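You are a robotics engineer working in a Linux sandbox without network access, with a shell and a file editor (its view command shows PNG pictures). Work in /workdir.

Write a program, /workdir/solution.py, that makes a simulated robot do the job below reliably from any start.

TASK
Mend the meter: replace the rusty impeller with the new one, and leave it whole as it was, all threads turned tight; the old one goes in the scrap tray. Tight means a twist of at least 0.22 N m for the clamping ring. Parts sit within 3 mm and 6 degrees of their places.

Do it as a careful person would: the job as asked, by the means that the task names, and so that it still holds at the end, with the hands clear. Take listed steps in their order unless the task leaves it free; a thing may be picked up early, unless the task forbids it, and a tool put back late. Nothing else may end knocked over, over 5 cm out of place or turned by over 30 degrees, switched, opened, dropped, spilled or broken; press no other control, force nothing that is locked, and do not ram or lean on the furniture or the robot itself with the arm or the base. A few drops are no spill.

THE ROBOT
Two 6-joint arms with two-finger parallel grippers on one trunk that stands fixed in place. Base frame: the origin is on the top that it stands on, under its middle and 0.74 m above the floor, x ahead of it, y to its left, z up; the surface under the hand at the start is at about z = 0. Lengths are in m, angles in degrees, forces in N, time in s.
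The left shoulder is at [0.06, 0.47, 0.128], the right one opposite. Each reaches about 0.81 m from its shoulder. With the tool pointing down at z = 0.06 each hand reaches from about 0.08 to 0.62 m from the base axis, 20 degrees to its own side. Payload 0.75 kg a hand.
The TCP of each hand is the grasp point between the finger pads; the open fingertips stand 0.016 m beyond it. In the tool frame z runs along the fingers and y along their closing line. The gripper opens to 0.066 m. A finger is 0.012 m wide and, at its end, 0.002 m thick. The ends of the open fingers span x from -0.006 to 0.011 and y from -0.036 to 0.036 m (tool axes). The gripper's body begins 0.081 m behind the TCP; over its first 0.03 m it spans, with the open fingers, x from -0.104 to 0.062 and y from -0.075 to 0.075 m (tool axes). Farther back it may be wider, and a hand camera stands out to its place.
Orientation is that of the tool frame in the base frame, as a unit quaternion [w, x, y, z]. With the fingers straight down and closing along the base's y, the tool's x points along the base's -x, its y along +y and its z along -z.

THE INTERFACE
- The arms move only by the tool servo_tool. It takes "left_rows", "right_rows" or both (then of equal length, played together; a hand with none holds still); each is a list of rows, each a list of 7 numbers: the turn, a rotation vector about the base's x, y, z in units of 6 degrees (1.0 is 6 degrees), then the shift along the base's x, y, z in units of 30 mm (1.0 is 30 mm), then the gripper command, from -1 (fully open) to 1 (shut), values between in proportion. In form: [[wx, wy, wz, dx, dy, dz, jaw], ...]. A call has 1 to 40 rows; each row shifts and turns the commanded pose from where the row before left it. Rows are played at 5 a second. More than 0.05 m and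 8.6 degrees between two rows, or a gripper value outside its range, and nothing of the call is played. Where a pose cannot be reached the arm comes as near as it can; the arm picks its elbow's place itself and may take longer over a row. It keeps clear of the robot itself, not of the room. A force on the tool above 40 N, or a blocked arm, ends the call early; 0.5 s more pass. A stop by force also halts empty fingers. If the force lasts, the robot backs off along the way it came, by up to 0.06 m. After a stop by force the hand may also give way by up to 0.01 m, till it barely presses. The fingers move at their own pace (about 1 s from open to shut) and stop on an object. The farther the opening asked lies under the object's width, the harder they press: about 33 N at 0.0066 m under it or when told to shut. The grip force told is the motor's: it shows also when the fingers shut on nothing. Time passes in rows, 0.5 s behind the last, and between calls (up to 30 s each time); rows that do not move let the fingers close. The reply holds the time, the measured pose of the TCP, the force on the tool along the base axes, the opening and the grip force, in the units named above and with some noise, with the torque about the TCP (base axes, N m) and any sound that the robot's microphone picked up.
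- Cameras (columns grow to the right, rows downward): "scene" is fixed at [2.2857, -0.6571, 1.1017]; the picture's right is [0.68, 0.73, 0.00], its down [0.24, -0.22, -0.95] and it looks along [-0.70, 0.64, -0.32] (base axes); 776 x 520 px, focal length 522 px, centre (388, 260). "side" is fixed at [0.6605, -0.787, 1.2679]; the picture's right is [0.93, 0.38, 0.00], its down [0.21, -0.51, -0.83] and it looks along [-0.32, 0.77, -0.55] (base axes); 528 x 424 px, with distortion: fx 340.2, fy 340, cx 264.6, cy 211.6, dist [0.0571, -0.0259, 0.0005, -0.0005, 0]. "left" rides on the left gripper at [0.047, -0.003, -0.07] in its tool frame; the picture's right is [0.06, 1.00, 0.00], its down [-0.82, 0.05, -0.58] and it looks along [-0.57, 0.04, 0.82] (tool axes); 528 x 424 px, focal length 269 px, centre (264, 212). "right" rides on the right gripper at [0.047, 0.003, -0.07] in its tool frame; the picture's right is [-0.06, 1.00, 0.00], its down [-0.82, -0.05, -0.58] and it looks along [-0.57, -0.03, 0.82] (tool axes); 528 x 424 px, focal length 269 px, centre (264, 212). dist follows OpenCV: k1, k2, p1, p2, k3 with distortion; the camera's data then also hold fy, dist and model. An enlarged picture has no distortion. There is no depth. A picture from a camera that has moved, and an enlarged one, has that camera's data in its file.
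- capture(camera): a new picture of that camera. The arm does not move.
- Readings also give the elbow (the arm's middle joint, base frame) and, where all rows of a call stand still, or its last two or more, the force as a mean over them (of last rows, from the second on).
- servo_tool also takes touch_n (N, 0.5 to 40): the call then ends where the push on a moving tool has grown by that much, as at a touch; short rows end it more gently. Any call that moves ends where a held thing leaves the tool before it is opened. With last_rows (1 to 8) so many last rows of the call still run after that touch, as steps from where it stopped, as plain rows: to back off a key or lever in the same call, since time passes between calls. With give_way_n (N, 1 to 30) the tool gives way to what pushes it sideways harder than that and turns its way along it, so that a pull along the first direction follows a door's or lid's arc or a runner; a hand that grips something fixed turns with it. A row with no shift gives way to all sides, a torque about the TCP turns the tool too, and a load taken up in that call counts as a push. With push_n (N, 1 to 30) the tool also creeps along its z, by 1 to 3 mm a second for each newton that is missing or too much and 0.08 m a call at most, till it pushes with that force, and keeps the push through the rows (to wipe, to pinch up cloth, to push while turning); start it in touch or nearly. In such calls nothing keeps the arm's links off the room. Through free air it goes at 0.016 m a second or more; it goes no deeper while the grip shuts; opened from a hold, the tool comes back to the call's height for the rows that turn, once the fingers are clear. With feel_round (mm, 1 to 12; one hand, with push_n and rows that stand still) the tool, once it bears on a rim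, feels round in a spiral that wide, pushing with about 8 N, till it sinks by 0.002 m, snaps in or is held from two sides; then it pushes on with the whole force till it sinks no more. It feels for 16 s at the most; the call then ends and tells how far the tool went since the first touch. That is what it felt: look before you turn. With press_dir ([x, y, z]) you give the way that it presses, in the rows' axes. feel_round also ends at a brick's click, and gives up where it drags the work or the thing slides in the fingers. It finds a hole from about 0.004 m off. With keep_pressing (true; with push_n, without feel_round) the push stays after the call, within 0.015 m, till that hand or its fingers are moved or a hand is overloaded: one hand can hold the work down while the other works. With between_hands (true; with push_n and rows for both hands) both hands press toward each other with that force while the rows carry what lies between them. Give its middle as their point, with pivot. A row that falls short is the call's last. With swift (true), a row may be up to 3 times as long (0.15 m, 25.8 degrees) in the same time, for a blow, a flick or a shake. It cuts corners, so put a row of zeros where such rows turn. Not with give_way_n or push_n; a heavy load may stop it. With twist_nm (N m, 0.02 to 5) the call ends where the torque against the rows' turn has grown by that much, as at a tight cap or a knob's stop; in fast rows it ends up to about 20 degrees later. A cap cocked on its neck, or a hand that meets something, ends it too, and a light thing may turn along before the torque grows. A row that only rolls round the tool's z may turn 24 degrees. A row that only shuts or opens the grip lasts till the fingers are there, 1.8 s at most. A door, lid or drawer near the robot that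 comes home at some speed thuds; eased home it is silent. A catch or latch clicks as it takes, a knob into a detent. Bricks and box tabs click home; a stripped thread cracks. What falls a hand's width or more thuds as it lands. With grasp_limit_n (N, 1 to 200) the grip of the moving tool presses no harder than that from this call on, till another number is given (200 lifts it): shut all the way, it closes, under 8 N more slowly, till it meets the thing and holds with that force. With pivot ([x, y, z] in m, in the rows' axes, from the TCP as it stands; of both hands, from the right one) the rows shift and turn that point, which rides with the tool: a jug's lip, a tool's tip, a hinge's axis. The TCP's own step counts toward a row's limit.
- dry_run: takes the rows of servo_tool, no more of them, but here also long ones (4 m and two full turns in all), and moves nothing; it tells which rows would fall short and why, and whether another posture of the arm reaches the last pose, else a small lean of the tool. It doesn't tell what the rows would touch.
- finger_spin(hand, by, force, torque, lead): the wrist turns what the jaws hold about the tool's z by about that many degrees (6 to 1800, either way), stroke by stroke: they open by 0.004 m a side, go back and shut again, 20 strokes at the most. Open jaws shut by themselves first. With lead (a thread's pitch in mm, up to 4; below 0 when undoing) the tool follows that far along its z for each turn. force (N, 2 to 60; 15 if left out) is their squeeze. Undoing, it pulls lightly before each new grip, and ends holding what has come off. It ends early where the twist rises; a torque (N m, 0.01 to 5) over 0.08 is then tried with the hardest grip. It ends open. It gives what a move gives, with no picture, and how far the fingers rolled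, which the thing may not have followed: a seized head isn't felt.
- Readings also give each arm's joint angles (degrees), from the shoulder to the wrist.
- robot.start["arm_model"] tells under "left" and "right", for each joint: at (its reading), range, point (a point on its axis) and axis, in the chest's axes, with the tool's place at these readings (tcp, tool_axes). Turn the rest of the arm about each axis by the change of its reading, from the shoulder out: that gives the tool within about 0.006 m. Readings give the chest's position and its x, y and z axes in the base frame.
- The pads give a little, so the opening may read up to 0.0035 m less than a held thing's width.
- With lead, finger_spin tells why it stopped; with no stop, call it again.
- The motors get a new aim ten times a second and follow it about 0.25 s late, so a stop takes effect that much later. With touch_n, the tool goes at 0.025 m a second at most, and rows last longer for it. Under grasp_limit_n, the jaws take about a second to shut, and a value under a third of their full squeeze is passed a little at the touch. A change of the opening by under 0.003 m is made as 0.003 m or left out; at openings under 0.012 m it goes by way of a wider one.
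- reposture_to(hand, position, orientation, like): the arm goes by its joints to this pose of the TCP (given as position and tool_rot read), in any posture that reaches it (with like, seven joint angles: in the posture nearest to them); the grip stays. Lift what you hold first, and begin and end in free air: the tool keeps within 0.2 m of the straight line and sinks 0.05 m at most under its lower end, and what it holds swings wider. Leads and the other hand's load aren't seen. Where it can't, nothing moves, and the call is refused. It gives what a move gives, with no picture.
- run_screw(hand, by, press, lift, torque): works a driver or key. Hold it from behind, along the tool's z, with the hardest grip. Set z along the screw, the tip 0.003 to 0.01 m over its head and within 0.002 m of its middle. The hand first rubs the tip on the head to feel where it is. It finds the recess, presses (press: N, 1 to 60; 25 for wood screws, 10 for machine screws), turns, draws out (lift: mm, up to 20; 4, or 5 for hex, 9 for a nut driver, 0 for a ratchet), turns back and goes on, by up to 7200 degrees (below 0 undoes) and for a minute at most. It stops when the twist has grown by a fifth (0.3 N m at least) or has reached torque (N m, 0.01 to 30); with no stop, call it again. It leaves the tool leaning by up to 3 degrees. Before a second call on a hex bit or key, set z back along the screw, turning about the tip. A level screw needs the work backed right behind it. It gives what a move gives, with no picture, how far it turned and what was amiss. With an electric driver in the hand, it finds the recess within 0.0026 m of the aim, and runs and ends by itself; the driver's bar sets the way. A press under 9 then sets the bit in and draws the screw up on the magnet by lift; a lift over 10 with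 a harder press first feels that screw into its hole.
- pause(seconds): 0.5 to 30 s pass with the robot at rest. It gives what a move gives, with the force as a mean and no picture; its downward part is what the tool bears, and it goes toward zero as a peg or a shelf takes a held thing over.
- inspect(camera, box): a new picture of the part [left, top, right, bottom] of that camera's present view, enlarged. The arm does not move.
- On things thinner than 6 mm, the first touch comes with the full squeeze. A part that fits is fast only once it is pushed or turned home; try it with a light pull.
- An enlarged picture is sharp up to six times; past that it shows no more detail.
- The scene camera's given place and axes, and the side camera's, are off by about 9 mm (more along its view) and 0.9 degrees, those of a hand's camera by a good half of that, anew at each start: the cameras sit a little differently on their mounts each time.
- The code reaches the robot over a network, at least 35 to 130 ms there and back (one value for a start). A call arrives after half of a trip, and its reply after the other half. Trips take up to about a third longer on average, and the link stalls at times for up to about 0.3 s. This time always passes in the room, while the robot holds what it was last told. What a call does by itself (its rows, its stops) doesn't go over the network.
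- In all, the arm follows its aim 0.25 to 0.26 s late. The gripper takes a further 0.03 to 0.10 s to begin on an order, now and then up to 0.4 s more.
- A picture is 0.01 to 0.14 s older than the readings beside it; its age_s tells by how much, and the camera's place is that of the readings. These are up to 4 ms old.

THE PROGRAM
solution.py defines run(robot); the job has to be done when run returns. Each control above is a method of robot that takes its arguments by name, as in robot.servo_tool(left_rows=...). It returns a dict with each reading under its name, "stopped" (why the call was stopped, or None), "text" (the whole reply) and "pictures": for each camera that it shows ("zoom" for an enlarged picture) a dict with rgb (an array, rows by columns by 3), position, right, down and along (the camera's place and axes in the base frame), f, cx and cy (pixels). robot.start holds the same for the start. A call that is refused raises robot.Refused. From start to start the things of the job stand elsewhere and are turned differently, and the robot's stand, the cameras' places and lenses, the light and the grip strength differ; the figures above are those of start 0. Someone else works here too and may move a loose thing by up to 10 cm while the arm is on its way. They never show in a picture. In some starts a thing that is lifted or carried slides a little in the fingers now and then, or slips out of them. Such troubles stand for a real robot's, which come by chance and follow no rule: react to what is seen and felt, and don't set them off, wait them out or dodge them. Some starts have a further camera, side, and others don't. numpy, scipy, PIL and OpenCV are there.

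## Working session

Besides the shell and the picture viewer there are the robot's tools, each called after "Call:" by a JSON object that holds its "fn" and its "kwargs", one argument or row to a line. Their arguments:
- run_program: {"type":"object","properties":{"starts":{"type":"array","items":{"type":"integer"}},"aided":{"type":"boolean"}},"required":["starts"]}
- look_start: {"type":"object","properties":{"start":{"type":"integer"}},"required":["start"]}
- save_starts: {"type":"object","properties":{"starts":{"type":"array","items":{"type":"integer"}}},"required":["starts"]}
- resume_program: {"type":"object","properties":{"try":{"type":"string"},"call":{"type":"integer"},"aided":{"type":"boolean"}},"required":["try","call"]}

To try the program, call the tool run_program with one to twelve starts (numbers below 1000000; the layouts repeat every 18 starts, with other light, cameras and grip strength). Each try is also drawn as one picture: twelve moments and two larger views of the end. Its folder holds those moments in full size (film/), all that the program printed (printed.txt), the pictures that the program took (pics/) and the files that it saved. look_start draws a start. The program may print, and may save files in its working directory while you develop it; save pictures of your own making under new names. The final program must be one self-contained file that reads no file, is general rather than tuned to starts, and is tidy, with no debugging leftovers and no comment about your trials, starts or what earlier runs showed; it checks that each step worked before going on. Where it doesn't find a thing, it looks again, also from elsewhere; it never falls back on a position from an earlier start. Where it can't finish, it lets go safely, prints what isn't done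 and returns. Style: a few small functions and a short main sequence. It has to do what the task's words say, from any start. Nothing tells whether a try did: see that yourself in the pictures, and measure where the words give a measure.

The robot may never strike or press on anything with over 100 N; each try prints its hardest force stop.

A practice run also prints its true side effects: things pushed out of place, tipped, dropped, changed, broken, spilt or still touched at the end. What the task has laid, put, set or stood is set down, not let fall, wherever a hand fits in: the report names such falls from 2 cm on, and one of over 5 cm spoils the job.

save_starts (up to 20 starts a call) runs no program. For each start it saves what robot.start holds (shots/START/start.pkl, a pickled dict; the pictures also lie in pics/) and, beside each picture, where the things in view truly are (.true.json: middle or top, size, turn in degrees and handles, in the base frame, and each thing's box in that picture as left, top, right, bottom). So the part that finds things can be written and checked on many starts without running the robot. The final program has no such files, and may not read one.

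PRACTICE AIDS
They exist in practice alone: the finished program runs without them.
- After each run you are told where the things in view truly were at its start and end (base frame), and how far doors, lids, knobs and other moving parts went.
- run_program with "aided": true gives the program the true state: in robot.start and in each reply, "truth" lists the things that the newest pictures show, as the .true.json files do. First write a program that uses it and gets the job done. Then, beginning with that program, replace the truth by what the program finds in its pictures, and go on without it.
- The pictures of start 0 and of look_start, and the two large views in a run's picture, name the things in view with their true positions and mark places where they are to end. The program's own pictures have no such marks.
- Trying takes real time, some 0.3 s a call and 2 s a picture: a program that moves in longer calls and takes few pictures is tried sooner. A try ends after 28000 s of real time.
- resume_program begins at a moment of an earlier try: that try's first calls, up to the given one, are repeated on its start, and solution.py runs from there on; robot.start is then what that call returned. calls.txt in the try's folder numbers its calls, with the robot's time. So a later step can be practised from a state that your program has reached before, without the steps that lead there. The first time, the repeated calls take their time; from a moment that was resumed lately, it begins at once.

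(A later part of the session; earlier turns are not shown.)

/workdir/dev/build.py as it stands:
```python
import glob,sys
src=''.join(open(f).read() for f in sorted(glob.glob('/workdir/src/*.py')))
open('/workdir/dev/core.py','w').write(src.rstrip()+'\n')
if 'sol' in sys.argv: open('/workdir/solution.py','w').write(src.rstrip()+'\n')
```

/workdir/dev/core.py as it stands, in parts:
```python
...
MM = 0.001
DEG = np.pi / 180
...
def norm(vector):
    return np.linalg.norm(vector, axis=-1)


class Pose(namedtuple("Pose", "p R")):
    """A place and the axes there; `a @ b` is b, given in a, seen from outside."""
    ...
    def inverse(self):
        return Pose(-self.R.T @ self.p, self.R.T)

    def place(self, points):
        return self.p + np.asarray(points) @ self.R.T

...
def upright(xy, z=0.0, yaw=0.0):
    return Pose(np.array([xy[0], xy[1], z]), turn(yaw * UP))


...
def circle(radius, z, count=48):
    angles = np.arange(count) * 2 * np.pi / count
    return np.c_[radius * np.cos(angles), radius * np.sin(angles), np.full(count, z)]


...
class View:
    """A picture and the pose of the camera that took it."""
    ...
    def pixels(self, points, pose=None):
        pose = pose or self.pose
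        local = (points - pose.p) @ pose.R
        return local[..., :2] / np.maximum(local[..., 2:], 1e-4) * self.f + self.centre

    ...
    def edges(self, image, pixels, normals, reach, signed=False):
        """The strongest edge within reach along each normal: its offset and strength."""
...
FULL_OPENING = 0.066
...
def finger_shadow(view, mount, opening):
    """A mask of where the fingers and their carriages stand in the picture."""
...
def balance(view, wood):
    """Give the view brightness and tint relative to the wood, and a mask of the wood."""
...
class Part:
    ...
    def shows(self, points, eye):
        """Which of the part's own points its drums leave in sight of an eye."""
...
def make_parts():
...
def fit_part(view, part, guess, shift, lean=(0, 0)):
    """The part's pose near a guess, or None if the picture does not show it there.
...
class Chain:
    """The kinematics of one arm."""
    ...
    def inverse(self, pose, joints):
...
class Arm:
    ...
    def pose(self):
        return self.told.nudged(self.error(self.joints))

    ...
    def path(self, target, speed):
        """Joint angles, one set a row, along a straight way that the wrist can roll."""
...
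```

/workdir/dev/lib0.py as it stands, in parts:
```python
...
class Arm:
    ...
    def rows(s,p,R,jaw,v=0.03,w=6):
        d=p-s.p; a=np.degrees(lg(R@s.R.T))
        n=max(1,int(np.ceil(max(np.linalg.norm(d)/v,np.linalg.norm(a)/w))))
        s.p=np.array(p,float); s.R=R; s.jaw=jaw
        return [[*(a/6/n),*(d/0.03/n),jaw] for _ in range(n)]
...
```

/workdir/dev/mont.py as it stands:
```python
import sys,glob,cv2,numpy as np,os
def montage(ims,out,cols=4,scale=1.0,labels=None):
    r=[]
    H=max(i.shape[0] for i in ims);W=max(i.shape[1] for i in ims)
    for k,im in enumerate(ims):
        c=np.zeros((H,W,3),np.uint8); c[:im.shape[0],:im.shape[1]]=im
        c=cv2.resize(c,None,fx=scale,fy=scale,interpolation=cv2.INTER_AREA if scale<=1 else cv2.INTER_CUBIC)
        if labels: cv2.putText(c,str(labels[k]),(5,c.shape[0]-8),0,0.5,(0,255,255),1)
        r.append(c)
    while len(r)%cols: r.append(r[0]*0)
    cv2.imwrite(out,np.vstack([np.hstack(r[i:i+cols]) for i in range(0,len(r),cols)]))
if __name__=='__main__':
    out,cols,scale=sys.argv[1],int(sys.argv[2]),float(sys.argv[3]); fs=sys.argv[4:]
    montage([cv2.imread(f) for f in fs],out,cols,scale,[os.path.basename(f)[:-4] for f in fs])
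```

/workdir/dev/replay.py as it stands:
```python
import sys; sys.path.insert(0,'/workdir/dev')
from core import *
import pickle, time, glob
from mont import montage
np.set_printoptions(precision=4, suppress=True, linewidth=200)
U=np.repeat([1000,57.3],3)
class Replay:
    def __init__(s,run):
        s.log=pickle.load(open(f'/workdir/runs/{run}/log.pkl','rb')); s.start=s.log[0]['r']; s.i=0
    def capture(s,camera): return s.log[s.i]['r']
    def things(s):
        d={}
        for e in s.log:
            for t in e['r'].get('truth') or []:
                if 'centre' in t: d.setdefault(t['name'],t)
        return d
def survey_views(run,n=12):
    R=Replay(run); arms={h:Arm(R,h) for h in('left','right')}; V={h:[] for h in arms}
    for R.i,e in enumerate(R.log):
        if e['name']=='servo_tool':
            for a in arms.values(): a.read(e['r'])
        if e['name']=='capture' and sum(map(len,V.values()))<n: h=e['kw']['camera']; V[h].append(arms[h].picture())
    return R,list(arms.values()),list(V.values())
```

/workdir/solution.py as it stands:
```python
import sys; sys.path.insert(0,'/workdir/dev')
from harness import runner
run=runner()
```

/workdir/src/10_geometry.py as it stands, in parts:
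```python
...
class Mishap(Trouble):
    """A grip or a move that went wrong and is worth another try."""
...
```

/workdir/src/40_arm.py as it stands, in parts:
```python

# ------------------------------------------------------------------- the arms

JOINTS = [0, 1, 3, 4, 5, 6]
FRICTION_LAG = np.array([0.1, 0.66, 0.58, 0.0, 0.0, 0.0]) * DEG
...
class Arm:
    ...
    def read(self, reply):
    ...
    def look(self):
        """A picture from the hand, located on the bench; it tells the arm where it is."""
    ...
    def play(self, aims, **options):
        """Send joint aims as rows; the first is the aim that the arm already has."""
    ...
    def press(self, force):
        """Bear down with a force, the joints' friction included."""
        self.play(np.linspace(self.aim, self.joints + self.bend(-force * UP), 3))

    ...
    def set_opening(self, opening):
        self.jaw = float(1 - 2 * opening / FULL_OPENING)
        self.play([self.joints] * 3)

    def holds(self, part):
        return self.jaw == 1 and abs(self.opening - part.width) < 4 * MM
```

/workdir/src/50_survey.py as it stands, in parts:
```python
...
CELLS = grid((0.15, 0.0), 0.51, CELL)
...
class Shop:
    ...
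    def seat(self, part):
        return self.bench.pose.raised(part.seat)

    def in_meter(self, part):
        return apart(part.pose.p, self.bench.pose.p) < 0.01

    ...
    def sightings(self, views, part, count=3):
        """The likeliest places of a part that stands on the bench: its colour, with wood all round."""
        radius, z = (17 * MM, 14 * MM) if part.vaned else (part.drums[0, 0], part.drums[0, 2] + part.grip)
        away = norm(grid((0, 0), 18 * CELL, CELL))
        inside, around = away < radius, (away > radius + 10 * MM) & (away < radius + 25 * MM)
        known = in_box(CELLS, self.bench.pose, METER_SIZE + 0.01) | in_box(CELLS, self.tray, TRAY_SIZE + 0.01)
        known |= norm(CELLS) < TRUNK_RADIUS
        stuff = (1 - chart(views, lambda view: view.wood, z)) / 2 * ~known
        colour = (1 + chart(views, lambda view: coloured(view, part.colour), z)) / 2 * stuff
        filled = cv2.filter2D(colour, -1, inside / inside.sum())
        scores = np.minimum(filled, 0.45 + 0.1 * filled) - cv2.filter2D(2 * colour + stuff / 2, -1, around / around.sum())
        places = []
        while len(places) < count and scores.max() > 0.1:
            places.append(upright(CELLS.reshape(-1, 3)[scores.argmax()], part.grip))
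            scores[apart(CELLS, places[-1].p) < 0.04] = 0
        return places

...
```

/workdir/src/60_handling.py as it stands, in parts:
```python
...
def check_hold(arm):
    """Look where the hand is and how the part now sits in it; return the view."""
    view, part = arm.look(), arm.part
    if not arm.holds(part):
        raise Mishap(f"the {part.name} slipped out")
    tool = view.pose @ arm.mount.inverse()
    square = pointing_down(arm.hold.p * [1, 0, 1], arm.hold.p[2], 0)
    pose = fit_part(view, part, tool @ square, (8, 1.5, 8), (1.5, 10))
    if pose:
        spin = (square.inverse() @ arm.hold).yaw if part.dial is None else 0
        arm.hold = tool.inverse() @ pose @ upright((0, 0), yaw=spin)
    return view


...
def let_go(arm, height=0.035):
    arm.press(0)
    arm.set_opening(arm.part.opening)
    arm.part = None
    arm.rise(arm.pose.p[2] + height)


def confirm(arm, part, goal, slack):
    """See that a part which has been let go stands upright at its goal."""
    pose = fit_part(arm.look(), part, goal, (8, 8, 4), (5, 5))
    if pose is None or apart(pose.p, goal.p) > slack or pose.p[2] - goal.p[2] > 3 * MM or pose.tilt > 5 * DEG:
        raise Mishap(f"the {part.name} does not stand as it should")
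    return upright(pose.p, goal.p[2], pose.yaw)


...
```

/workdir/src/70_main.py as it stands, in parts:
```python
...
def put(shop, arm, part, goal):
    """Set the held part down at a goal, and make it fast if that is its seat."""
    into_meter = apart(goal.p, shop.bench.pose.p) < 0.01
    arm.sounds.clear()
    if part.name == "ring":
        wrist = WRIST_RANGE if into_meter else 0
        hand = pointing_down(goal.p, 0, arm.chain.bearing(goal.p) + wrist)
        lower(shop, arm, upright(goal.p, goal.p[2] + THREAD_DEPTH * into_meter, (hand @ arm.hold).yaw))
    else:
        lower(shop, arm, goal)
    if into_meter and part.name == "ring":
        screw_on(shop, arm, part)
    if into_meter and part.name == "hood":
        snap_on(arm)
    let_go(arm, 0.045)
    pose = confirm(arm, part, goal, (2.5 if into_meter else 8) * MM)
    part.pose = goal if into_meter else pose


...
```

```bash
cd /workdir; grep -v "glide\|  roll\|set_opening" runs/022_start0/log.txt | cut -c1-210 | head -150
```

```text
   0    0.0   calibrate
   6    7.2    sweep left 0.32
  19   22.5    sweep right 0.32
  32   38.1   measure_meter
  32   38.1    make_way right
  42   61.9   choose_sighting new impeller
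  42   61.9  survey ([243.4  -1.3  -0. ] y91 t0.0) [0.245, 0.0, 0.077] tray ([  9. 135.   0.] y90 t0.0) [0.02, 0.14, 0.015] new ([ 141. -168.   52.] y-0 t0.0) [0.141, -0.167, 0.025]
  42   61.9  CKPT 0 42
  42   61.9  lay_aside hood
  42   61.9   pick right hood ([378. -69.  50.] y91 t0.0)
  42   61.9    make_way right
  42   61.9    take_hold right hood ([0. 0. 0.] y-30 t0.0)
  46   67.6       look 46 [ 0.1  0.9  0.5  0.1 -0.   0.1] 
  52   74.1     !! None | heard pop
  53   75.3   put right hood ([378. -69.  50.] y91 t0.0)
  53   75.3    lower right ([378. -69.  50.] y91 t0.0)
  56   77.8       look 56 [-0.6 -0.8 -0.4 -0.   0.1 -0. ] 
  56   77.8     FIT hood pic 56 [0.76 1.  ] step [-0.4 -0.8 -0.2  1.  -0.6  0. ] err [-1.7  0.3 -0.5] tilt 0.7/0 yaw 61/90.0
  58   79.9       look 58 [-0.3  0.8  0.5 -0.  -0.1  0. ] 
  58   79.9     FIT hood pic 58 [0.75 1.  ] step [ 0.   0.   0.1  0.8 -0.9  0. ] err [-2.2  0.7  0.4] tilt 0.7/0 yaw 61/90.0
  63   85.3    let_go right 0.045
  64   86.3       press r 0 p[381.6 -63.5  50.5] wr9 F[-1.5  0.2 -5.9] T-0.07 w54.2
  67   89.6    confirm right hood ([378. -69.  50.] y91 t0.0) 0.008
  68   89.6       look 68 [ 0.1 -0.2 -0.5 -0.   0.  -0. ] 
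  68   89.6     FIT hood pic 68 [0.76 1.  ] step [ 4.6  7.3 -0.3 -0.2 -0.4 -0. ] err [-1.3  0.2 -0.3] tilt 0.5/0 yaw 91/90.0
  68   89.6     XX Mishap the hood does not stand as it should
  68   89.6   PRINT Trying again: the hood does not stand as it should
  68   89.6   recover right hood
  71   93.2    sweep right 0.2
  86  112.0    NOFIT hood pic 76 [0.46 0.  ] step ([243.4  -1.3 100. ] y91 t0.0) TRUE [0.384, -0.062, 0.027] tilt 0
  86  112.0    NOFIT hood pic 78 [0.35 0.  ] step ([243.4  -1.3 100. ] y91 t0.0) TRUE [0.384, -0.062, 0.027] tilt 0
  86  112.0    NOFIT hood pic 80 [0.51 0.  ] step ([243.4  -1.3 100. ] y91 t0.0) TRUE [0.384, -0.062, 0.027] tilt 0
  86  112.0    NOFIT hood pic 82 [0. 0.] step ([243.4  -1.3 100. ] y91 t0.0) TRUE [0.384, -0.062, 0.027] tilt 0
  86  112.0    NOFIT hood pic 84 [0. 0.] step ([243.4  -1.3 100. ] y91 t0.0) TRUE [0.384, -0.062, 0.027] tilt 0
  86  112.0    NOFIT hood pic 86 [0.39 0.  ] step ([243.4  -1.3 100. ] y91 t0.0) TRUE [0.384, -0.062, 0.027] tilt 0
  86  112.0    choose_sighting hood
  86  112.0   pick right hood ([378. -69.  50.] y-0 t0.0)
  86  112.0    make_way right
  86  112.0    take_hold right hood ([0. 0. 0.] y60 t0.0)
  90  121.3       look 90 [ 0.1 -0.5  0.2  0.1  0.   0.1] 
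  90  121.3     FIT hood pic 90 [0.75 1.  ] step [-1.4 -1.8  0.   0.   0.   0. ] err [-1.4  0.2  0. ] tilt 0.0/0 yaw -0/90.0
  95  126.1       look 95 [ 0.1  0.6  0.2 -0.1 -0.  -0. ] 
  95  126.1     FIT hood pic 95 [0.75 1.  ] step [ 0.1 -0.1  0.   0.   0.   0. ] err [-1.3  0.1  0. ] tilt 0.0/0 yaw -0/90.0
 102  134.9   put right hood ([378. -69.  50.] y-0 t0.0)
 102  134.9    lower right ([378. -69.  50.] y-0 t0.0)
 104  135.7       look 104 [ 0.1 -0.6 -0.3 -0.   0.2 -0. ] 
 104  135.7     FIT hood pic 104 [0.76 1.  ] step [-0.5 -1.   0.2  0.5 -0.3 -0. ] err [-1.6  0.1 -0.6] tilt 0.6/0 yaw 60/91.0
 106  137.8       look 106 [-0.3  0.6  0.6 -0.  -0.2  0. ] 
 106  137.8     FIT hood pic 106 [0.77 1.  ] step [ 0.  -0.   0.1  0.6 -0.2 -0. ] err [-1.5  0.2 -0.4] tilt 0.3/0 yaw 60/91.0
 111  143.2    let_go right 0.045
 112  144.2       press r 0 p[381.2 -64.9  51.2] wr9 F[ 3.   3.2 -3.8] T0.01 w54.1
 115  147.5    confirm right hood ([378. -69.  50.] y-0 t0.0) 0.008
 116  147.5       look 116 [ 0.  -0.3 -0.3 -0.   0.  -0. ] 
 116  147.5     FIT hood pic 116 [0.76 1.  ] step [4.7 5.6 0.  0.1 0.2 0. ] err [-1.4  0.7  0. ] tilt 0.3/0 yaw -0/91.0
 116  147.5  CKPT 1 116
 116  147.5  lay_aside register
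 116  147.5   pick right register ([ 255. -195.   23.] y91 t0.0)
 116  147.5    make_way right
 116  147.5    take_hold right register ([0. 0. 0.] y-30 t0.0)
 122  153.8       look 122 [ 0.5  0.   0.4  0.  -0.   0. ] 
 129  161.2   put right register ([ 255. -195.   23.] y91 t0.0)
 129  161.2    lower right ([ 255. -195.   23.] y91 t0.0)
 132  164.1       look 132 [ 1.1  1.6  1.1  0.1 -0.   0. ] 
 132  164.1     FIT register pic 132 [0.6 1. ] step [-0.5 -0.7  0.2  0.8 -0.7 30. ] err [ 0.1 -0.5 -0. ] tilt 0.5/0 yaw 91/90.0
 134  166.0       look 134 [-0.1  1.  -0.3 -0.2 -0.2 -0. ] 
 134  166.0     FIT register pic 134 [0.58 1.  ] step [ 0.2 -0.2  0.4  0.7  0.6 29.5] err [-0.1 -0.6  0.5] tilt 0.8/1 yaw 90/91.0
 139  171.7    let_go right 0.045
 140  172.7       press r 0 p[ 257.8 -189.9   25.8] wr6 F[-1.3 -1.2 -5.6] T0.08 w46.6
 143  176.0    confirm right register ([ 255. -195.   23.] y91 t0.0) 0.008
 144  176.0       look 144 [ 0.3 -0.3  0.3  0.1  0.2  0. ] 
 144  176.0     FIT register pic 144 [0.72 1.  ] step [1.  4.8 2.4 0.  0.3 3. ] err [ 1.  -0.2  2.4] tilt 0.3/0 yaw 94/95.0
 144  176.0  CKPT 2 144
 144  176.0  lay_aside ring
 144  176.0   pick right ring ([ 372. -180.   19.] y91 t0.0)
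 144  176.0    make_way right
 144  176.0    unscrew right ring
 148  184.6     take_hold right ring ([0. 0. 0.] y-172 t0.0) 0.1242
 151  186.3        look 151 [-0.1 -1.   0.  -0.  -0.1  0. ] 
 157  200.5     let_go right
 158  201.4        press r 0 p[243.5  -1.7  76.7] wr150 F[-3.  -7.9 -5.4] T-0.14 w56.5
 161  204.5     take_hold right ring ([0. 0. 0.] y-172 t0.0) 0.1134
 166  216.0        look 166 [ 0.3  0.2  0.2 -0.   0.1  0. ] 
 172  230.3     let_go right
 173  231.3        press r 0 p[244.2  -1.1  78.1] wr150 F[-0.8 -1.6 -0.6] T-0.14 w57.4
 176  234.5     take_hold right ring ([0. 0. 0.] y-172 t0.0) 0.1155
 181  246.0        look 181 [-0.2 -0.2 -0.3 -0.  -0.  -0. ] 
 187  260.2     let_go right
 188  261.2        press r 0 p[243.8  -1.5  80.5] wr150 F[ -5.5 -12.8  -8.3] T-0.12 w57.4
 191  264.4     take_hold right ring ([0. 0. 0.] y-172 t0.0) 0.116
 196  276.1        look 196 [0.3 0.1 0.3 0.  0.  0. ] 
 205  293.1   put right ring ([ 372. -180.   19.] y91 t0.0)
 205  293.1    lower right ([ 372. -180.   19.] y-145 t0.0)
 208  299.7       look 208 [-0.3  0.3  0.1  0.  -0.   0. ] 
 208  299.7     FIT ring pic 208 [0.41 1.  ] step [-0.4 -0.5 -1.   1.7 -2.3  0. ] err [-0.6  0.8 -0.8] tilt 3.1/0 yaw 43/30.0
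 210  301.7       look 210 [ 0.4 -0.2  0.7  0.   0.1  0. ] 
 210  301.7     FIT ring pic 210 [0.4 1. ] step [ 0.1 -0.1  0.1  1.8 -2.  -0. ] err [ 0.1  0.3 -0.2] tilt 0.1/2 yaw 42/30.0
 215  307.1    let_go right 0.045
 216  308.1       press r 0 p[ 374.7 -177.6   17.7] wr0 F[ 0.1 -1.7 -6.7] T0.06 w56.5
 219  311.3    confirm right ring ([ 372. -180.   19.] y91 t0.0) 0.008
 220  311.3       look 220 [-0.  -0.3 -0.6  0.1 -0.   0.1] 
 220  311.3     FIT ring pic 220 [0.5 1. ] step [ 0.9  2.1  1.4 -3.4 -2.   0. ] err [-0.7  0.5  1.4] tilt 4.0/0 yaw 91/31.0
 220  311.3  CKPT 3 220
 220  311.3  lay_aside plate
 220  311.3   pick right plate ([ 324. -285.   32.] y91 t0.0)
 220  311.3    make_way right
 220  311.3    take_hold right plate ([0. 0. 0.] y-45 t0.0)
 226  318.4       look 226 [ 0.3 -0.8  0.4  0.   0.1 -0. ] 
 233  326.1   put right plate ([ 324. -285.   32.] y91 t0.0)
 233  326.1    lower right ([ 324. -285.   32.] y91 t0.0)
 236  329.5       look 236 [ 0.1  1.6  0.5  0.  -0.1 -0. ] 
 236  329.5     FIT plate pic 236 [0.71 1.  ] step [-0.4 -0.  -0.3  0.5 -0.9 -0. ] err [ 0.8  2.2 -0.3] tilt 0.7/0 yaw 46/90.0
 238  331.5       look 238 [ 0.6 -0.4 -0.1  0.1  0.2  0.1] 
 238  331.5     FIT plate pic 238 [0.7 1. ] step [-0.1  0.2  0.   0.5 -0.8 -0. ] err [ 1.5  1.1 -0.4] tilt 0.5/1 yaw 45/90.0
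 243  336.9    let_go right 0.045
 244  337.9       press r 0 p[ 330.  -280.4   34.8] wr11 F[-1.4 -0.3 -4.3] T-0.02 w21.5
 247  341.4    confirm right plate ([ 324. -285.   32.] y91 t0.0) 0.008
 248  341.4       look 248 [ 0.  -0.   0.1 -0.  -0.   0. ] 
 248  341.4     FIT plate pic 248 [0.6 1. ] step [ 4.6  3.9 -2.1  1.2 -1.2 -0. ] err [ 2.   2.3 -2.1] tilt 1.7/0 yaw 91/90.0
 248  341.4  CKPT 4 248
 248  341.4  scrap rusty impeller
 248  341.4   pick left rusty impeller ([  9. 135.  56.] y91 t0.0)
 248  341.4    make_way left
 253  348.2    take_hold left rusty impeller ([0. 0. 0.] y-90 t0.0)
 258  357.1       look 258 [ 3.7 -1.   4.2  0.3  0.2  0. ] 
 265  365.8   put left rusty impeller ([  9. 135.  56.] y91 t0.0)
 265  365.8    lower left ([  9. 135.  56.] y91 t0.0)
 269  370.0       look 269 [-1.3 -4.3  0.5 -0.  -0.2 -0.1] 
 269  370.0     FIT rusty impeller pic 269 [0.55 1.  ] step [ 0.6 -0.3  0.7  1.   0.2  0. ] err [-1.2 -6.4 -0.6] tilt 1.3/1 yaw 0/90.0
 271  371.8       look 271 [-0.6 -0.   0.2  0.1 -0.  -0. ] 
 271  371.8     FIT rusty impeller pic 271 [0.58 1.  ] step [-0.8 -0.6  1.8  0.9  0.1  0. ] err [-2.7 -6.7  1.7] tilt 0.2/0 yaw 1/90.0
 276  377.4    let_go left 0.045
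 277  378.4       press l 0 p[  6.7 125.   61.9] wr99 F[ 0.5 -1.2 -5.2] T0.02 w11.6
 280  381.9    confirm left rusty impeller ([  9. 135.  56.] y91 t0.0) 0.008
 281  381.9       look 281 [ 0.5 -0.2 -0.1 -0.1  0.1  0.1] 
 281  381.9     FIT rusty impeller pic 281 [0.46 1.  ] step [ -1.4 -13.2   1.5  -1.    0.2   0. ] err [-1.5 -6.7  1.5] tilt 1.1/0 yaw 91/90.0
 281  381.9     XX Mishap the rusty impeller does not stand as it should
 281  381.9   PRINT Trying again: the rusty impeller does not stand as it should
 281  381.9   recover left rusty impeller
 284  385.6    sweep left 0.2
 300  402.8    NOFIT rusty impeller pic 290 [0. 0.] step ([243.4  -1.3  80. ] y91 t0.0) TRUE [0.009, 0.128, 0.029] tilt 0
 300  402.8    NOFIT rusty impeller pic 292 [0. 0.] step ([243.4  -1.3  80. ] y91 t0.0) TRUE [0.009, 0.128, 0.029] tilt 0
 300  402.8    NOFIT rusty impeller pic 294 [0.35 0.  ] step ([243.4  -1.3  80. ] y91 t0.0) TRUE [0.009, 0.128, 0.029] tilt 0
 300  402.8    NOFIT rusty impeller pic 296 [0. 0.] step ([243.4  -1.3  80. ] y91 t0.0) TRUE [0.009, 0.128, 0.029] tilt 0
 300  402.8    NOFIT rusty impeller pic 298 [0. 0.] step ([243.4  -1.3  80. ] y91 t0.0) TRUE [0.009, 0.128, 0.029] tilt 0
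 300  402.8    NOFIT rusty impeller pic 300 [0. 0.] step ([243.4  -1.3  80. ] y91 t0.0) TRUE [0.009, 0.128, 0.029] tilt 0
 300  402.8    choose_sighting rusty impeller
 300  402.8     make_way left
 300  402.8     sweep left 0.32
 315  422.2     make_way right
 317  427.1     sweep right 0.32
```

```bash
cd /workdir; awk '($1>=42 && $1<=68) || ($1>=129 && $1<=172)' runs/022_start0/log.txt | grep "glide\|press\|roll\|set_op" | cut -c1-170
```

```text
  43   63.8       set_opening r 0.066 p[239.8  -1.6 214.2] wr-66 F[ 6.  14.2  4.4] T0.07 w66.0
  44   66.2       glide r miss [ 0.3 -3.2 -2.  -0.9  0.2 -1.3] p[243.7  -4.5 212.3] wr-9 F[-3.4 -7.8 -6.6] T-0.11 w66.0
  45   67.6       glide r miss [ 1.7  2.2 -0.5 -0.1  0.1 -0. ] p[245.    0.9 134.5] wr-8 F[1.3 3.6 3.2] T-0.12 w66.0
  47   68.8       glide r miss [-0.1 -0.3 -6.7 -0.7  0.3  0.3] p[243.2  -1.6 113.3] wr-8 F[ 6.8 16.3  1.6] T-0.07 w66.0
  48   69.6       glide r miss [-0.6 -0.4 -2.2 -0.4  0.2  0.4] p[242.7  -1.7 107.8] wr-8 F[ 5.2 13.4  0.8] T0.0 w66.0
  49   70.5       glide r miss [-0.1 -1.2 -3.6 -0.4 -0.  -0. ] p[243.2  -2.5 101.4] wr-8 F[ 5.1 12.6  0.9] T0.08 w66.0
  50   71.3       glide r miss [-0.1 -1.1 -2.3 -0.6 -0.1 -0. ] p[243.3  -2.4  97.7] wr-8 F[ -4.2 -13.9  -2.4] T0.05 w66.0
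  51   72.9       set_opening r 0 p[243.4  -1.4  97.7] wr-8 F[ -4.6 -10.8   0.3] T0.02 w54.2
  52   74.1      glide r miss [-0.6 -1.  -4.  -0.1  0.1  0.1] p[242.8  -2.4 113.6] wr-8 F[ 1.1  0.7 -6.7] T0.01 w54.2
  53   75.3      glide r miss [-1.2  0.3  0.1 -0.3  0.3  0.2] p[242.2  -1.1 178.1] wr-8 F[ -4.9 -11.1  -5.8] T-0.09 w54.2
  54   77.1       glide r miss [ 0.5 -1.4 -0.4 -0.2  0.4 -0.6] p[378.5 -70.5 177.7] wr9 F[-11.6 -13.9  -6.2] T-0.12 w54.2
  55   77.8       glide r miss [ 1.1 -0.6  1.1  0.1 -0.  -0.1] p[379.1 -69.7 176.7] wr9 F[-7.2 -8.7 -3.1] T-0.08 w54.2
  57   79.9       glide r miss [ 1.4  0.8  0.9 -0.  -0.2  0.2] p[379.8 -67.5  83.8] wr9 F[1.9 1.3 3.3] T-0.05 w54.2
  59   81.5       glide r miss [-1.2  1.  -0.3 -0.3 -0.1  0.5] p[377.2 -67.3  68.9] wr9 F[2.4 3.1 3.4] T-0.04 w54.2
  60   82.4       glide r miss [-0.6 -0.4 -1.5 -0.   0.1  0.2] p[377.7 -68.7  57.1] wr9 F[-1.7 -0.9  2.3] T0.02 w54.2
  61   83.4       glide r miss [-0.7 -0.8 -0.7 -0.4  0.4  0.2] p[377.6 -69.1  52.5] wr9 F[ 0.4 -0.1  3. ] T0.09 w54.2
  62   84.4       glide r miss [ 1.1  1.1  1.9  0.3 -0.3 -0.1] p[379.4 -67.2  49.7] wr9 F[2.  2.  2.8] T0.1 w54.2
  63   85.3       glide r miss [ 1.1  1.2  5.3  0.7 -0.7 -0.1] p[379.4 -67.1  48.1] wr9 F[ 5.   6.7 12.1] T-0.02 w54.2
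  64   86.3       press r 0 p[381.6 -63.5  50.5] wr9 F[-1.5  0.2 -5.9] T-0.07 w54.2
  65   87.4       set_opening r 0.066 p[381.6 -62.9  51.2] wr9 F[ 0.2  1.1 -4.4] T-0.13 w66.0
  66   88.6       glide r miss [-1.7 -2.8 -8.5 -0.9  0.5  0. ] p[379.9 -65.7  62.7] wr9 F[-0.7 -2.1 -6.3] T-0.05 w66.0
  67   89.6       glide r miss [ 0.6 -0.8 -0.9  0.1  0.2  0.2] p[382.2 -63.7  95.4] wr9 F[ 0.  -0.4 -4.8] T0.08 w66.0
 129  161.2      glide r miss [ 0.1  1.  -3.1 -0.2  0.   0.1] p[244.   -0.9 131.9] wr-8 F[ -5.9 -14.1  -4.1] T-0.04 w46.6
 130  163.2       glide r miss [-0.6  0.6  4.8  0.2 -0.2 -0.3] p[ 254.3 -194.6  139.8] wr6 F[5.  7.4 1.1] T-0.09 w46.6
 131  164.1       glide r miss [-0.7 -1.8 -0.7 -0.2  0.   0.2] p[ 254.2 -197.   133.3] wr6 F[-2.   0.9  3.5] T-0.07 w46.6
 133  166.0       glide r miss [ 1.7  0.3 -0.3 -0.  -0.1  0.1] p[ 257.1 -194.1   56.5] wr6 F[1.  2.4 3. ] T-0.03 w46.6
 135  167.7       glide r miss [ 1.8 -0.1 -1.2 -0.1 -0.  -0.2] p[ 256.9 -194.3   39.9] wr6 F[1.3 1.1 4.5] T-0.01 w46.6
 136  168.7       glide r miss [ 1.  -0.4  0.3 -0.1 -0.  -0.2] p[ 256.1 -194.6   31.6] wr6 F[0.9 1.3 4.1] T-0.01 w46.6
 137  169.8       glide r miss [ 0.1  1.   0.7  0.  -0.1  0.2] p[ 255.2 -193.3   27. ] wr6 F[2.6 0.3 3.4] T0.01 w46.6
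 138  170.8       glide r miss [-0.5  0.1  0.2  0.1 -0.2  0.2] p[ 254.6 -194.1   21.7] wr6 F[1.  2.1 9.5] T0.03 w46.6
 139  171.7       glide r miss [-0.3  0.3  5.1  0.1 -0.2  0.2] p[ 254.8 -193.9   21.6] wr6 F[-3.9 -3.3 17.1] T0.13 w46.6
 140  172.7       press r 0 p[ 257.8 -189.9   25.8] wr6 F[-1.3 -1.2 -5.6] T0.08 w46.6
 141  173.8       set_opening r 0.066 p[ 258.  -189.3   26.9] wr6 F[-0.7  0.6 -4.8] T-0.1 w66.0
 142  175.0       glide r miss [ 1.6  0.9  0.2  0.1 -0.1  0.2] p[ 259.5 -188.4   47.2] wr6 F[-1.8 -0.3 -5.2] T-0.09 w66.0
 143  176.0       glide r miss [ 0.9 -1.  -0.2  0.2 -0.6 -0. ] p[ 258.9 -190.3   71.7] wr6 F[-0.7 -1.1 -5.4] T0.07 w66.0
 145  177.8       glide r miss [-0.3 -0.3  0.2 -0.   0.1 -0.2] p[ 258.6 -190.8   92.2] wr6 F[-0.1 -1.4 -5.1] T0.1 w66.0
 146  179.0       glide r miss [-0.8 -0.5 -0.3  0.1 -0.2 -0.3] p[ 258.1 -190.9  149.7] wr6 F[-0.3 -0.5 -5.1] T0.02 w66.0
 147  183.8       glide r miss [ 0.5 -1.6 -9.3 -1.   0.7  0.4] p[243.9  -2.9 140.7] wr-149 F[ -6.  -14.3  -4.1] T0.12 w66.0
 148  184.6       glide r miss [-2.1 -1.6 -5.8 -1.2  0.5  0. ] p[241.3  -2.9 124.2] wr-150 F[ 6.9 16.   1.5] T0.08 w66.0
 149  185.5        set_opening r 0.066 p[241.2  -3.1 123.7] wr-150 F[ 6.8 16.   2.5] T0.09 w66.0
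 150  186.3        glide r miss [-0.8  1.4  1.4  0.1 -0.2 -0.1] p[242.5   0.1 113.4] wr-150 F[ 4.6 13.5  1.7] T-0.08 w66.0
 152  187.6        glide r miss [ 0.4 -0.8  0.8 -0.  -0.2 -0.1] p[243.8  -2.1  99.2] wr-150 F[0.  3.1 3.4] T-0.07 w66.0
 153  188.7        glide r miss [ 0.9  0.1  0.4 -0.  -0.3 -0.1] p[244.3  -1.2  88.1] wr-150 F[0.7 1.7 3.2] T0.05 w66.0
 154  189.9        glide r miss [ 0.8 -0.  -1.9  0.2 -0.4 -0. ] p[244.2  -1.3  80.4] wr-150 F[1.7 3.8 3.4] T-0.07 w66.0
 155  190.7        glide r miss [-0.4  0.   0.   0.   0.1  0.2] p[243.   -1.3  77. ] wr-150 F[-1.4 -2.2  2.6] T-0.09 w66.0
 156  192.3        set_opening r 0 p[244.1  -1.9  75.8] wr-150 F[-0.7 -3.5  2.4] T-0.01 w56.8
 157  200.5       roll r 5.236 p[243.5  -1.7  76.7] wr149 F[-1.9 -5.4  3.4] T-0.15 w56.5
 158  201.4        press r 0 p[243.5  -1.7  76.7] wr150 F[-3.  -7.9 -5.4] T-0.14 w56.5
 159  202.6        set_opening r 0.066 p[243.7  -0.6  77.2] wr150 F[ 1.1  6.1 -1.4] T-0.1 w66.0
 160  203.8        glide r miss [-0.7 -0.5 -5.6 -0.6  0.3  0.1] p[243.   -1.2  91.5] wr150 F[ 0.  -0.2 -4.7] T0.06 w66.0
 161  204.5        glide r miss [-0.9 -0.   1.2  0.1  0.1 -0. ] p[242.8  -0.6 113.4] wr150 F[ 0.1 -0.8 -5.7] T-0.04 w66.0
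 162  205.5        set_opening r 0.066 p[242.8  -0.6 113.9] wr150 F[-0.9 -0.6 -4.5] T-0.03 w66.0
 164  215.2        glide r miss [-0.7 -1.1 -3.3 -0.5  0.3  1. ] p[242.6  -2.4 110.6] wr-149 F[3.3 8.9 0.2] T0.1 w66.0
 165  216.0        glide r miss [ 0.2 -0.3  0.9  0.1  0.  -0.1] p[243.6  -1.6 114.3] wr-150 F[ 3.2  9.2 -1.4] T0.12 w66.0
 167  217.4        glide r miss [ 0.3 -0.5 -2.5 -0.2  0.1 -0.4] p[243.7  -1.8  97. ] wr-150 F[1.9 2.8 3.2] T0.12 w66.0
 168  218.4        glide r miss [-0.1 -0.3  0.7 -0.1  0.2 -0.5] p[243.2  -1.6  89.7] wr-150 F[0.7 1.9 4. ] T-0.06 w66.0
 169  219.5        glide r miss [ 0.5 -0.3  0.6 -0.3  0.3 -0.2] p[243.8  -1.6  84.3] wr-150 F[1.3 2.  3.7] T-0.13 w66.0
 170  220.5        glide r miss [ 0.5  0.1 -0.5  0.1  0.1 -0.2] p[243.9  -1.2  77.9] wr-150 F[1.4 2.1 3.9] T-0.1 w66.0
 171  222.2        set_opening r 0 p[244.   -1.1  77.4] wr-150 F[-1.5 -5.4  2.5] T-0.1 w57.4
 172  230.3       roll r 5.236 p[244.2  -1.2  78.1] wr150 F[-0.4 -0.3  4.3] T-0.17 w57.4
```

```bash
cd /workdir/dev; cat > st1.py <<'E'
from replay import *
for run in ['018_start0','013_start0']:
    R=Replay(run); ch=Chain(pickle.load(open('/workdir/runs/020_start1/log.pkl','rb'))[0]['r']['arm_model']['right'],np.array([0,0,.128]))
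    prev=None
    for i,e in enumerate(R.log):
        if e['name']!='servo_tool': continue
        r=e['r']; rows=np.array(e['kw']['right_rows']); d=rows[:,3:6].sum(0)*30; p=np.array(r['right_position'])*1000; F=np.array(r['right_force'])
        if prev is not None and max(F[2],prev[1][2])>8: print(run[:3],i,'dcmd',d.round(1),'dp',(p-prev[0]).round(1),'dlead',(d-p+prev[0]).round(1),'F',F,'dF',(F-prev[1]).round(1),r['right_moment'])
        prev=p,F
E
python3 st1.py
```

```text
018 22 dcmd [ 0.9 -0.9 -4.3] dp [ 0.   0.  -0.1] dlead [ 0.9 -0.9 -4.2] F [ 3.2  8.3 12. ] dF [1.9 4.7 6.4] [-0.4, 0.19, -0.22]
018 24 dcmd [0. 0. 0.] dp [0. 0. 0.] dlead [0. 0. 0.] F [-0.1  0.1 -0.4] dF [ -3.3  -8.2 -12.4] [0.06, 0.05, 0.0]
018 50 dcmd [-0.3  0.4 -0.8] dp [ 0.1  0.2 -0.2] dlead [-0.4  0.2 -0.6] F [ 3.   8.1 11.3] dF [2.6 7.7 4.1] [-0.23, 0.07, -0.03]
018 53 dcmd [1.3 2.7 0.1] dp [ 0.2  0.2 -0.1] dlead [1.1 2.5 0.2] F [ 1.8  5.9 13.6] dF [-1.2 -2.2  2.3] [-0.55, 0.25, -0.05]
018 55 dcmd [ 1.5  4.5 -2.8] dp [ 0.3  0.3 -0.3] dlead [ 1.2  4.2 -2.5] F [ -4.9 -12.6  14.4] dF [ -6.7 -18.5   0.8] [-0.77, 0.08, -0.05]
018 57 dcmd [ 1.1  3.2 -5.4] dp [-0.2 -0.9 -1.5] dlead [ 1.3  4.1 -3.9] F [ -5.6 -12.3  22.8] dF [-0.7  0.3  8.4] [-1.06, 0.26, 0.02]
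013 44 dcmd [ -0.8  -2.8 -18.7] dp [ 0.7 -0.5 -3.6] dlead [ -1.5  -2.3 -15.1] F [ 2.4  5.9 10.9] dF [-2.8 -7.   9.5] [-0.04, -0.09, 0.12]
013 46 dcmd [ 0.1  0.1 -0. ] dp [-0.7 -0.1 -0.9] dlead [0.8 0.2 0.9] F [-0.2 -7.7  4.3] dF [ -2.6 -13.6  -6.6] [0.44, 0.22, 0.16]
013 47 dcmd [ 0.1 -0.1  0. ] dp [-0.5  0.6 -0.5] dlead [ 0.6 -0.7  0.5] F [ 3.8  8.4 10.4] dF [ 4.  16.1  6.1] [-0.22, 0.13, 0.17]
013 49 dcmd [ 3.8  7.8 21.4] dp [-0.1  0.1  0. ] dlead [ 3.9  7.7 21.4] F [ -3.6 -10.9 -11.1] dF [ -7.4 -19.3 -21.5] [0.12, -0.1, 0.16]
013 53 dcmd [ -2.1  -3.8 -19.9] dp [0.1 0.  0. ] dlead [ -2.2  -3.8 -19.9] F [ 0.1  0.9 11.9] dF [-2.6 -7.5 11.8] [-0.27, 0.26, 0.05]
013 54 dcmd [ 0.1  0.1 -0. ] dp [ 1.5  0.4 -2.2] dlead [-1.4 -0.3  2.2] F [ -4.1 -10.9   4.4] dF [ -4.2 -11.8  -7.5] [0.51, 0.7, 0.15]
013 69 dcmd [ -1.9  -5.3 -17.8] dp [ 0.1 -0.1  0. ] dlead [ -2.   -5.2 -17.8] F [-0.2 -5.4  9.8] dF [ 0.1 -4.5 10.3] [0.77, -0.18, -0.05]
013 70 dcmd [ 0.1  0.1 -0. ] dp [-3.4 -1.3 -4.9] dlead [3.5 1.4 4.9] F [2.3 2.6 7. ] dF [ 2.5  8.  -2.8] [0.18, 0.32, 0.15]
```

```bash
cd /workdir/dev; ls ../runs/022_start0/pics | head -8; cat > data.py <<'E'
import sys; sys.path.insert(0,'/workdir/dev')
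from core import *
import pickle, time, glob, json, os
from mont import montage
np.set_printoptions(precision=4, suppress=True, linewidth=200)
U=np.repeat([1000,57.3],3)
HEIGHT={'hood':.054,'register':.026,'ring':.016,'plate':.028,'new impeller':.05,'rusty impeller':.05}
PARTS={p.name:p for p in make_parts()}
class Run:
    def __init__(s,run):
        s.dir=f'/workdir/runs/{run}'; s.name=run; s.d=pickle.load(open(s.dir+'/views.pkl','rb')); s.views={v['n']:v for v in s.d['views']}; s.fits=s.d['fits']
        s.files=sorted([f for f in glob.glob(s.dir+'/pics/*.png') if not os.path.basename(f).startswith('000')],key=lambda f:int(os.path.basename(f).split('_')[0]))
        s.file=dict(zip(list(s.views)[::-1],s.files[::-1]))
    def view(s,n):
        d=s.views[n]; rgb=cv2.imread(s.file[n])[...,::-1].copy()
        v=View(dict(rgb=rgb,f=d['f'],cx=d['centre'][0]+.5,cy=d['centre'][1]+.5,right=[1,0,0],down=[0,1,0],along=[0,0,1],position=[0,0,0]),Pose(*d['pose']))
        m=Pose(*d['mount']); balance(v,d['wood']); v.clear=1-finger_shadow(v,m,d['opening']); v.tool=v.pose@m.inverse(); v.things=d['truth']; v.n=n; v.d=d
        return v
def true_pose(p,t): return upright(t['centre'],t['centre'][2]-HEIGHT[p.name]/2+p.grip,t['yaw']*DEG)
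def draw(v,p,pose,r=None,size=300,dots=True):
    c=v.pixels(pose.place([0,0,-p.grip/2])); r=r or 1.5*v.f*.034/norm(pose.p-v.pose.p); k=size/2/r
    im=cv2.warpAffine(v.rgb[...,::-1]*(.6+.4*v.clear[...,None]),np.array([[k,0,size/2-k*c[0]],[0,k,size/2-k*c[1]]]),(size,size),flags=cv2.INTER_CUBIC).clip(0,255).astype(np.uint8)
    P=p.edges[:,0]; P=P[p.shows(P,pose.inverse().place(v.pose.p))]
    for q in (v.pixels(pose.place(P))-c)*k+size/2 if dots else []: cv2.circle(im,(int(q[0]*16),int(q[1]*16)),14,(0,255,0),-1,cv2.LINE_AA,4)
    return im
E
python3 - <<'E'
from data import *
R=Run('022_start0'); print(len(R.views),len(R.files),list(R.file.items())[:2])
ims=[]
for f in R.fits:
    if f['part']=='ring': ims.append(draw(R.view(f['n']),PARTS['ring'],Pose(*f['result']),size=480))
montage(ims,'/workdir/my/t.png',3)
E
```

```text
000_left.json
000_left.png
000_right.json
000_right.png
000_scene.json
000_scene.png
000_side.json
000_side.png
78 78 [(360, '/workdir/runs/022_start0/pics/405_right.png'), (358, '/workdir/runs/022_start0/pics/402_right.png')]
```

View /workdir/my/t.png

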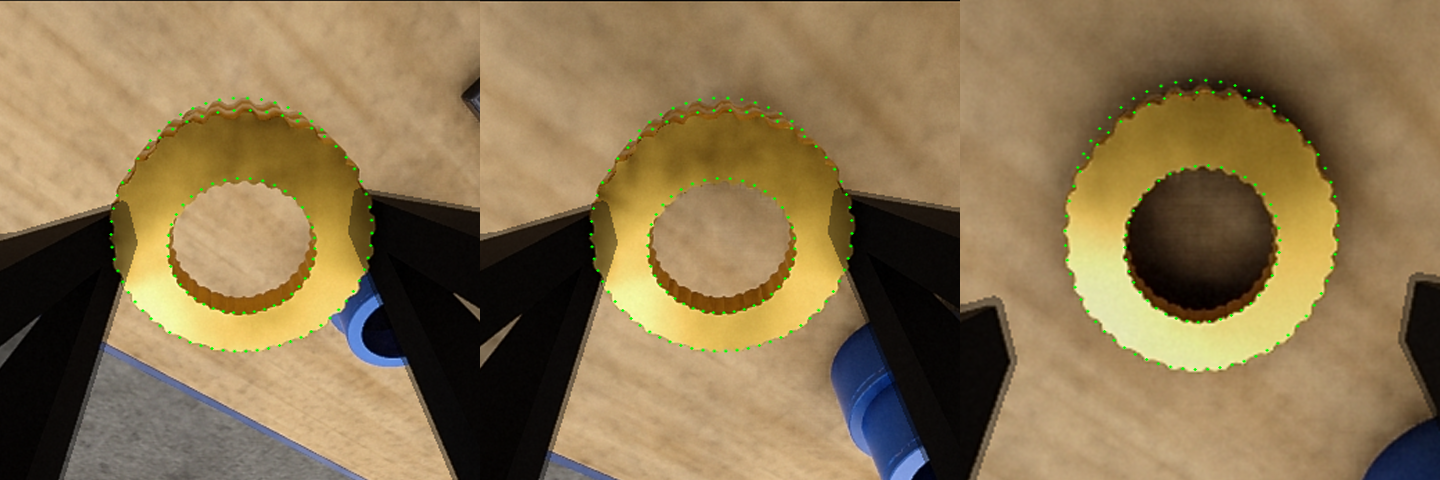

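```bash
cd /workdir; cat > dev/ed.py <<'E'
def sub(path, pairs):
    path='/workdir/src/'+path; s=open(path).read()
    for a,b in pairs:
        if isinstance(a,tuple):
            i=s.index(a[0]); j=s.index(a[1],i) if a[1] else len(s); s=s[:i]+b+s[j:]
        else:
            assert s.count(a)==1,(path,a,s.count(a)); s=s.replace(a,b)
    open(path,'w').write(s)
E
cd dev; python3 - <<'E'
from ed import sub
sub('60_handling.py',[
('    arm.press(0)\n',''),
('''    pose = fit_part(view, part, tool @ square, (8, 1.5, 8), (1.5, 10))
''','''    pose = fit_part(view, part, tool @ square, (8, 1.5, 8), (0, 12))
    if pose and (square.inverse() @ tool.inverse() @ pose).tilt < 4 * DEG:
        pose = fit_part(view, part, tool @ square, (8, 1.5, 8))
'''),
(('def confirm','\n\n# ------'),'''def confirm(shop, arm, part, goal):
    """See that a part which has been let go stands upright, and in the meter just at its seat."""
    pose = fit_part(arm.look(), part, part.pose, (8, 8, 4), (6, 6))
    if pose is None or pose.tilt > 6 * DEG:
        raise Mishap(f"the {part.name} does not stand upright")
    part.pose = upright(pose.p, goal.p[2], pose.yaw)
    if shop.in_meter(part) and norm(pose.p - goal.p) > 3.5 * MM:
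        raise Mishap(f"the {part.name} is not in its seat")
'''),
])
sub('70_main.py',[
('''    pose = confirm(arm, part, goal, (2.5 if into_meter else 8) * MM)
    part.pose = goal if into_meter else pose
''','''    confirm(shop, arm, part, goal)
'''),
])
sub('60_handling.py',[('    pose = fit_part(arm.look(), part, part.pose, (8, 8, 4), (6, 6))','    pose = fit_part(arm.look(), part, upright(part.pose.p, goal.p[2], part.pose.yaw), (8, 8, 4), (6, 6))')])
sub('50_survey.py',[('places.append(upright(CELLS.reshape(-1, 3)[scores.argmax()], part.grip))','places.append(upright(CELLS.reshape(-1, 3)[scores.argmax()], part.grip, part.pose.yaw if part.pose else 0))')])
sub('40_arm.py',[('''        self.jaw = float(1 - 2 * opening / FULL_OPENING)
        self.play([self.joints] * 3)
''','''        jaw = float(1 - 2 * opening / FULL_OPENING)
        if jaw != self.jaw:
            self.jaw = jaw
            self.play([self.joints] * 3)
''')])
E
python3 build.py
```

```text
(no output)
```

Call:
{"fn": "run_program", "kwargs": {
  "starts": [0,5],
  "aided": true
}}

```text
start 0: the program ran to its end; ended at 639 s after 443 calls; force stops 0; side effects: none; picture: runs/023_start0/film.png
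truly, at the start (base frame, m): new impeller middle [0.141, -0.167, 0.025], turned 99.0 degrees; meter register middle [0.245, 0.0, 0.087], turned 90.0 degrees; meter hood middle [0.245, 0.0, 0.077], turned 90.0 degrees; scrap top [0.02, 0.14, 0.004], turned 90.0 degrees; scrap tray middle [0.02, 0.14, 0.015], turned 90.0 degrees
truly, at the end (base frame, m): new impeller middle [0.245, 0.002, 0.053], turned 99.0 degrees; meter register middle [0.245, 0.001, 0.087], turned 91.0 degrees; meter hood middle [0.245, 0.0, 0.077], turned 90.0 degrees; rusty impeller middle [0.01, 0.139, 0.029], turned 90.0 degrees; scrap top [0.02, 0.14, 0.004], turned 90.0 degrees
The meter is mended.

start 5: the program ran to its end; ended at 669 s after 472 calls; force stops 0; side effects: none; picture: runs/023_start5/film.png
truly, at the start (base frame, m): new impeller middle [0.067, -0.067, 0.025], turned 90.0 degrees; meter register middle [0.173, -0.103, 0.087], turned 45.0 degrees; meter hood middle [0.173, -0.103, 0.077], turned 45.0 degrees; scrap top [0.113, 0.156, 0.004], turned 45.0 degrees
truly, at the end (base frame, m): new impeller middle [0.173, -0.101, 0.053], turned 90.0 degrees; meter register middle [0.173, -0.103, 0.087], turned 47.0 degrees; clamping ring middle [0.173, -0.103, 0.066], turned 58.0 degrees; meter hood middle [0.173, -0.103, 0.077], turned 46.0 degrees; rusty impeller middle [0.115, 0.154, 0.029], turned 46.0 degrees; scrap top [0.113, 0.156, 0.004], turned 45.0 degrees
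The meter is mended.
```

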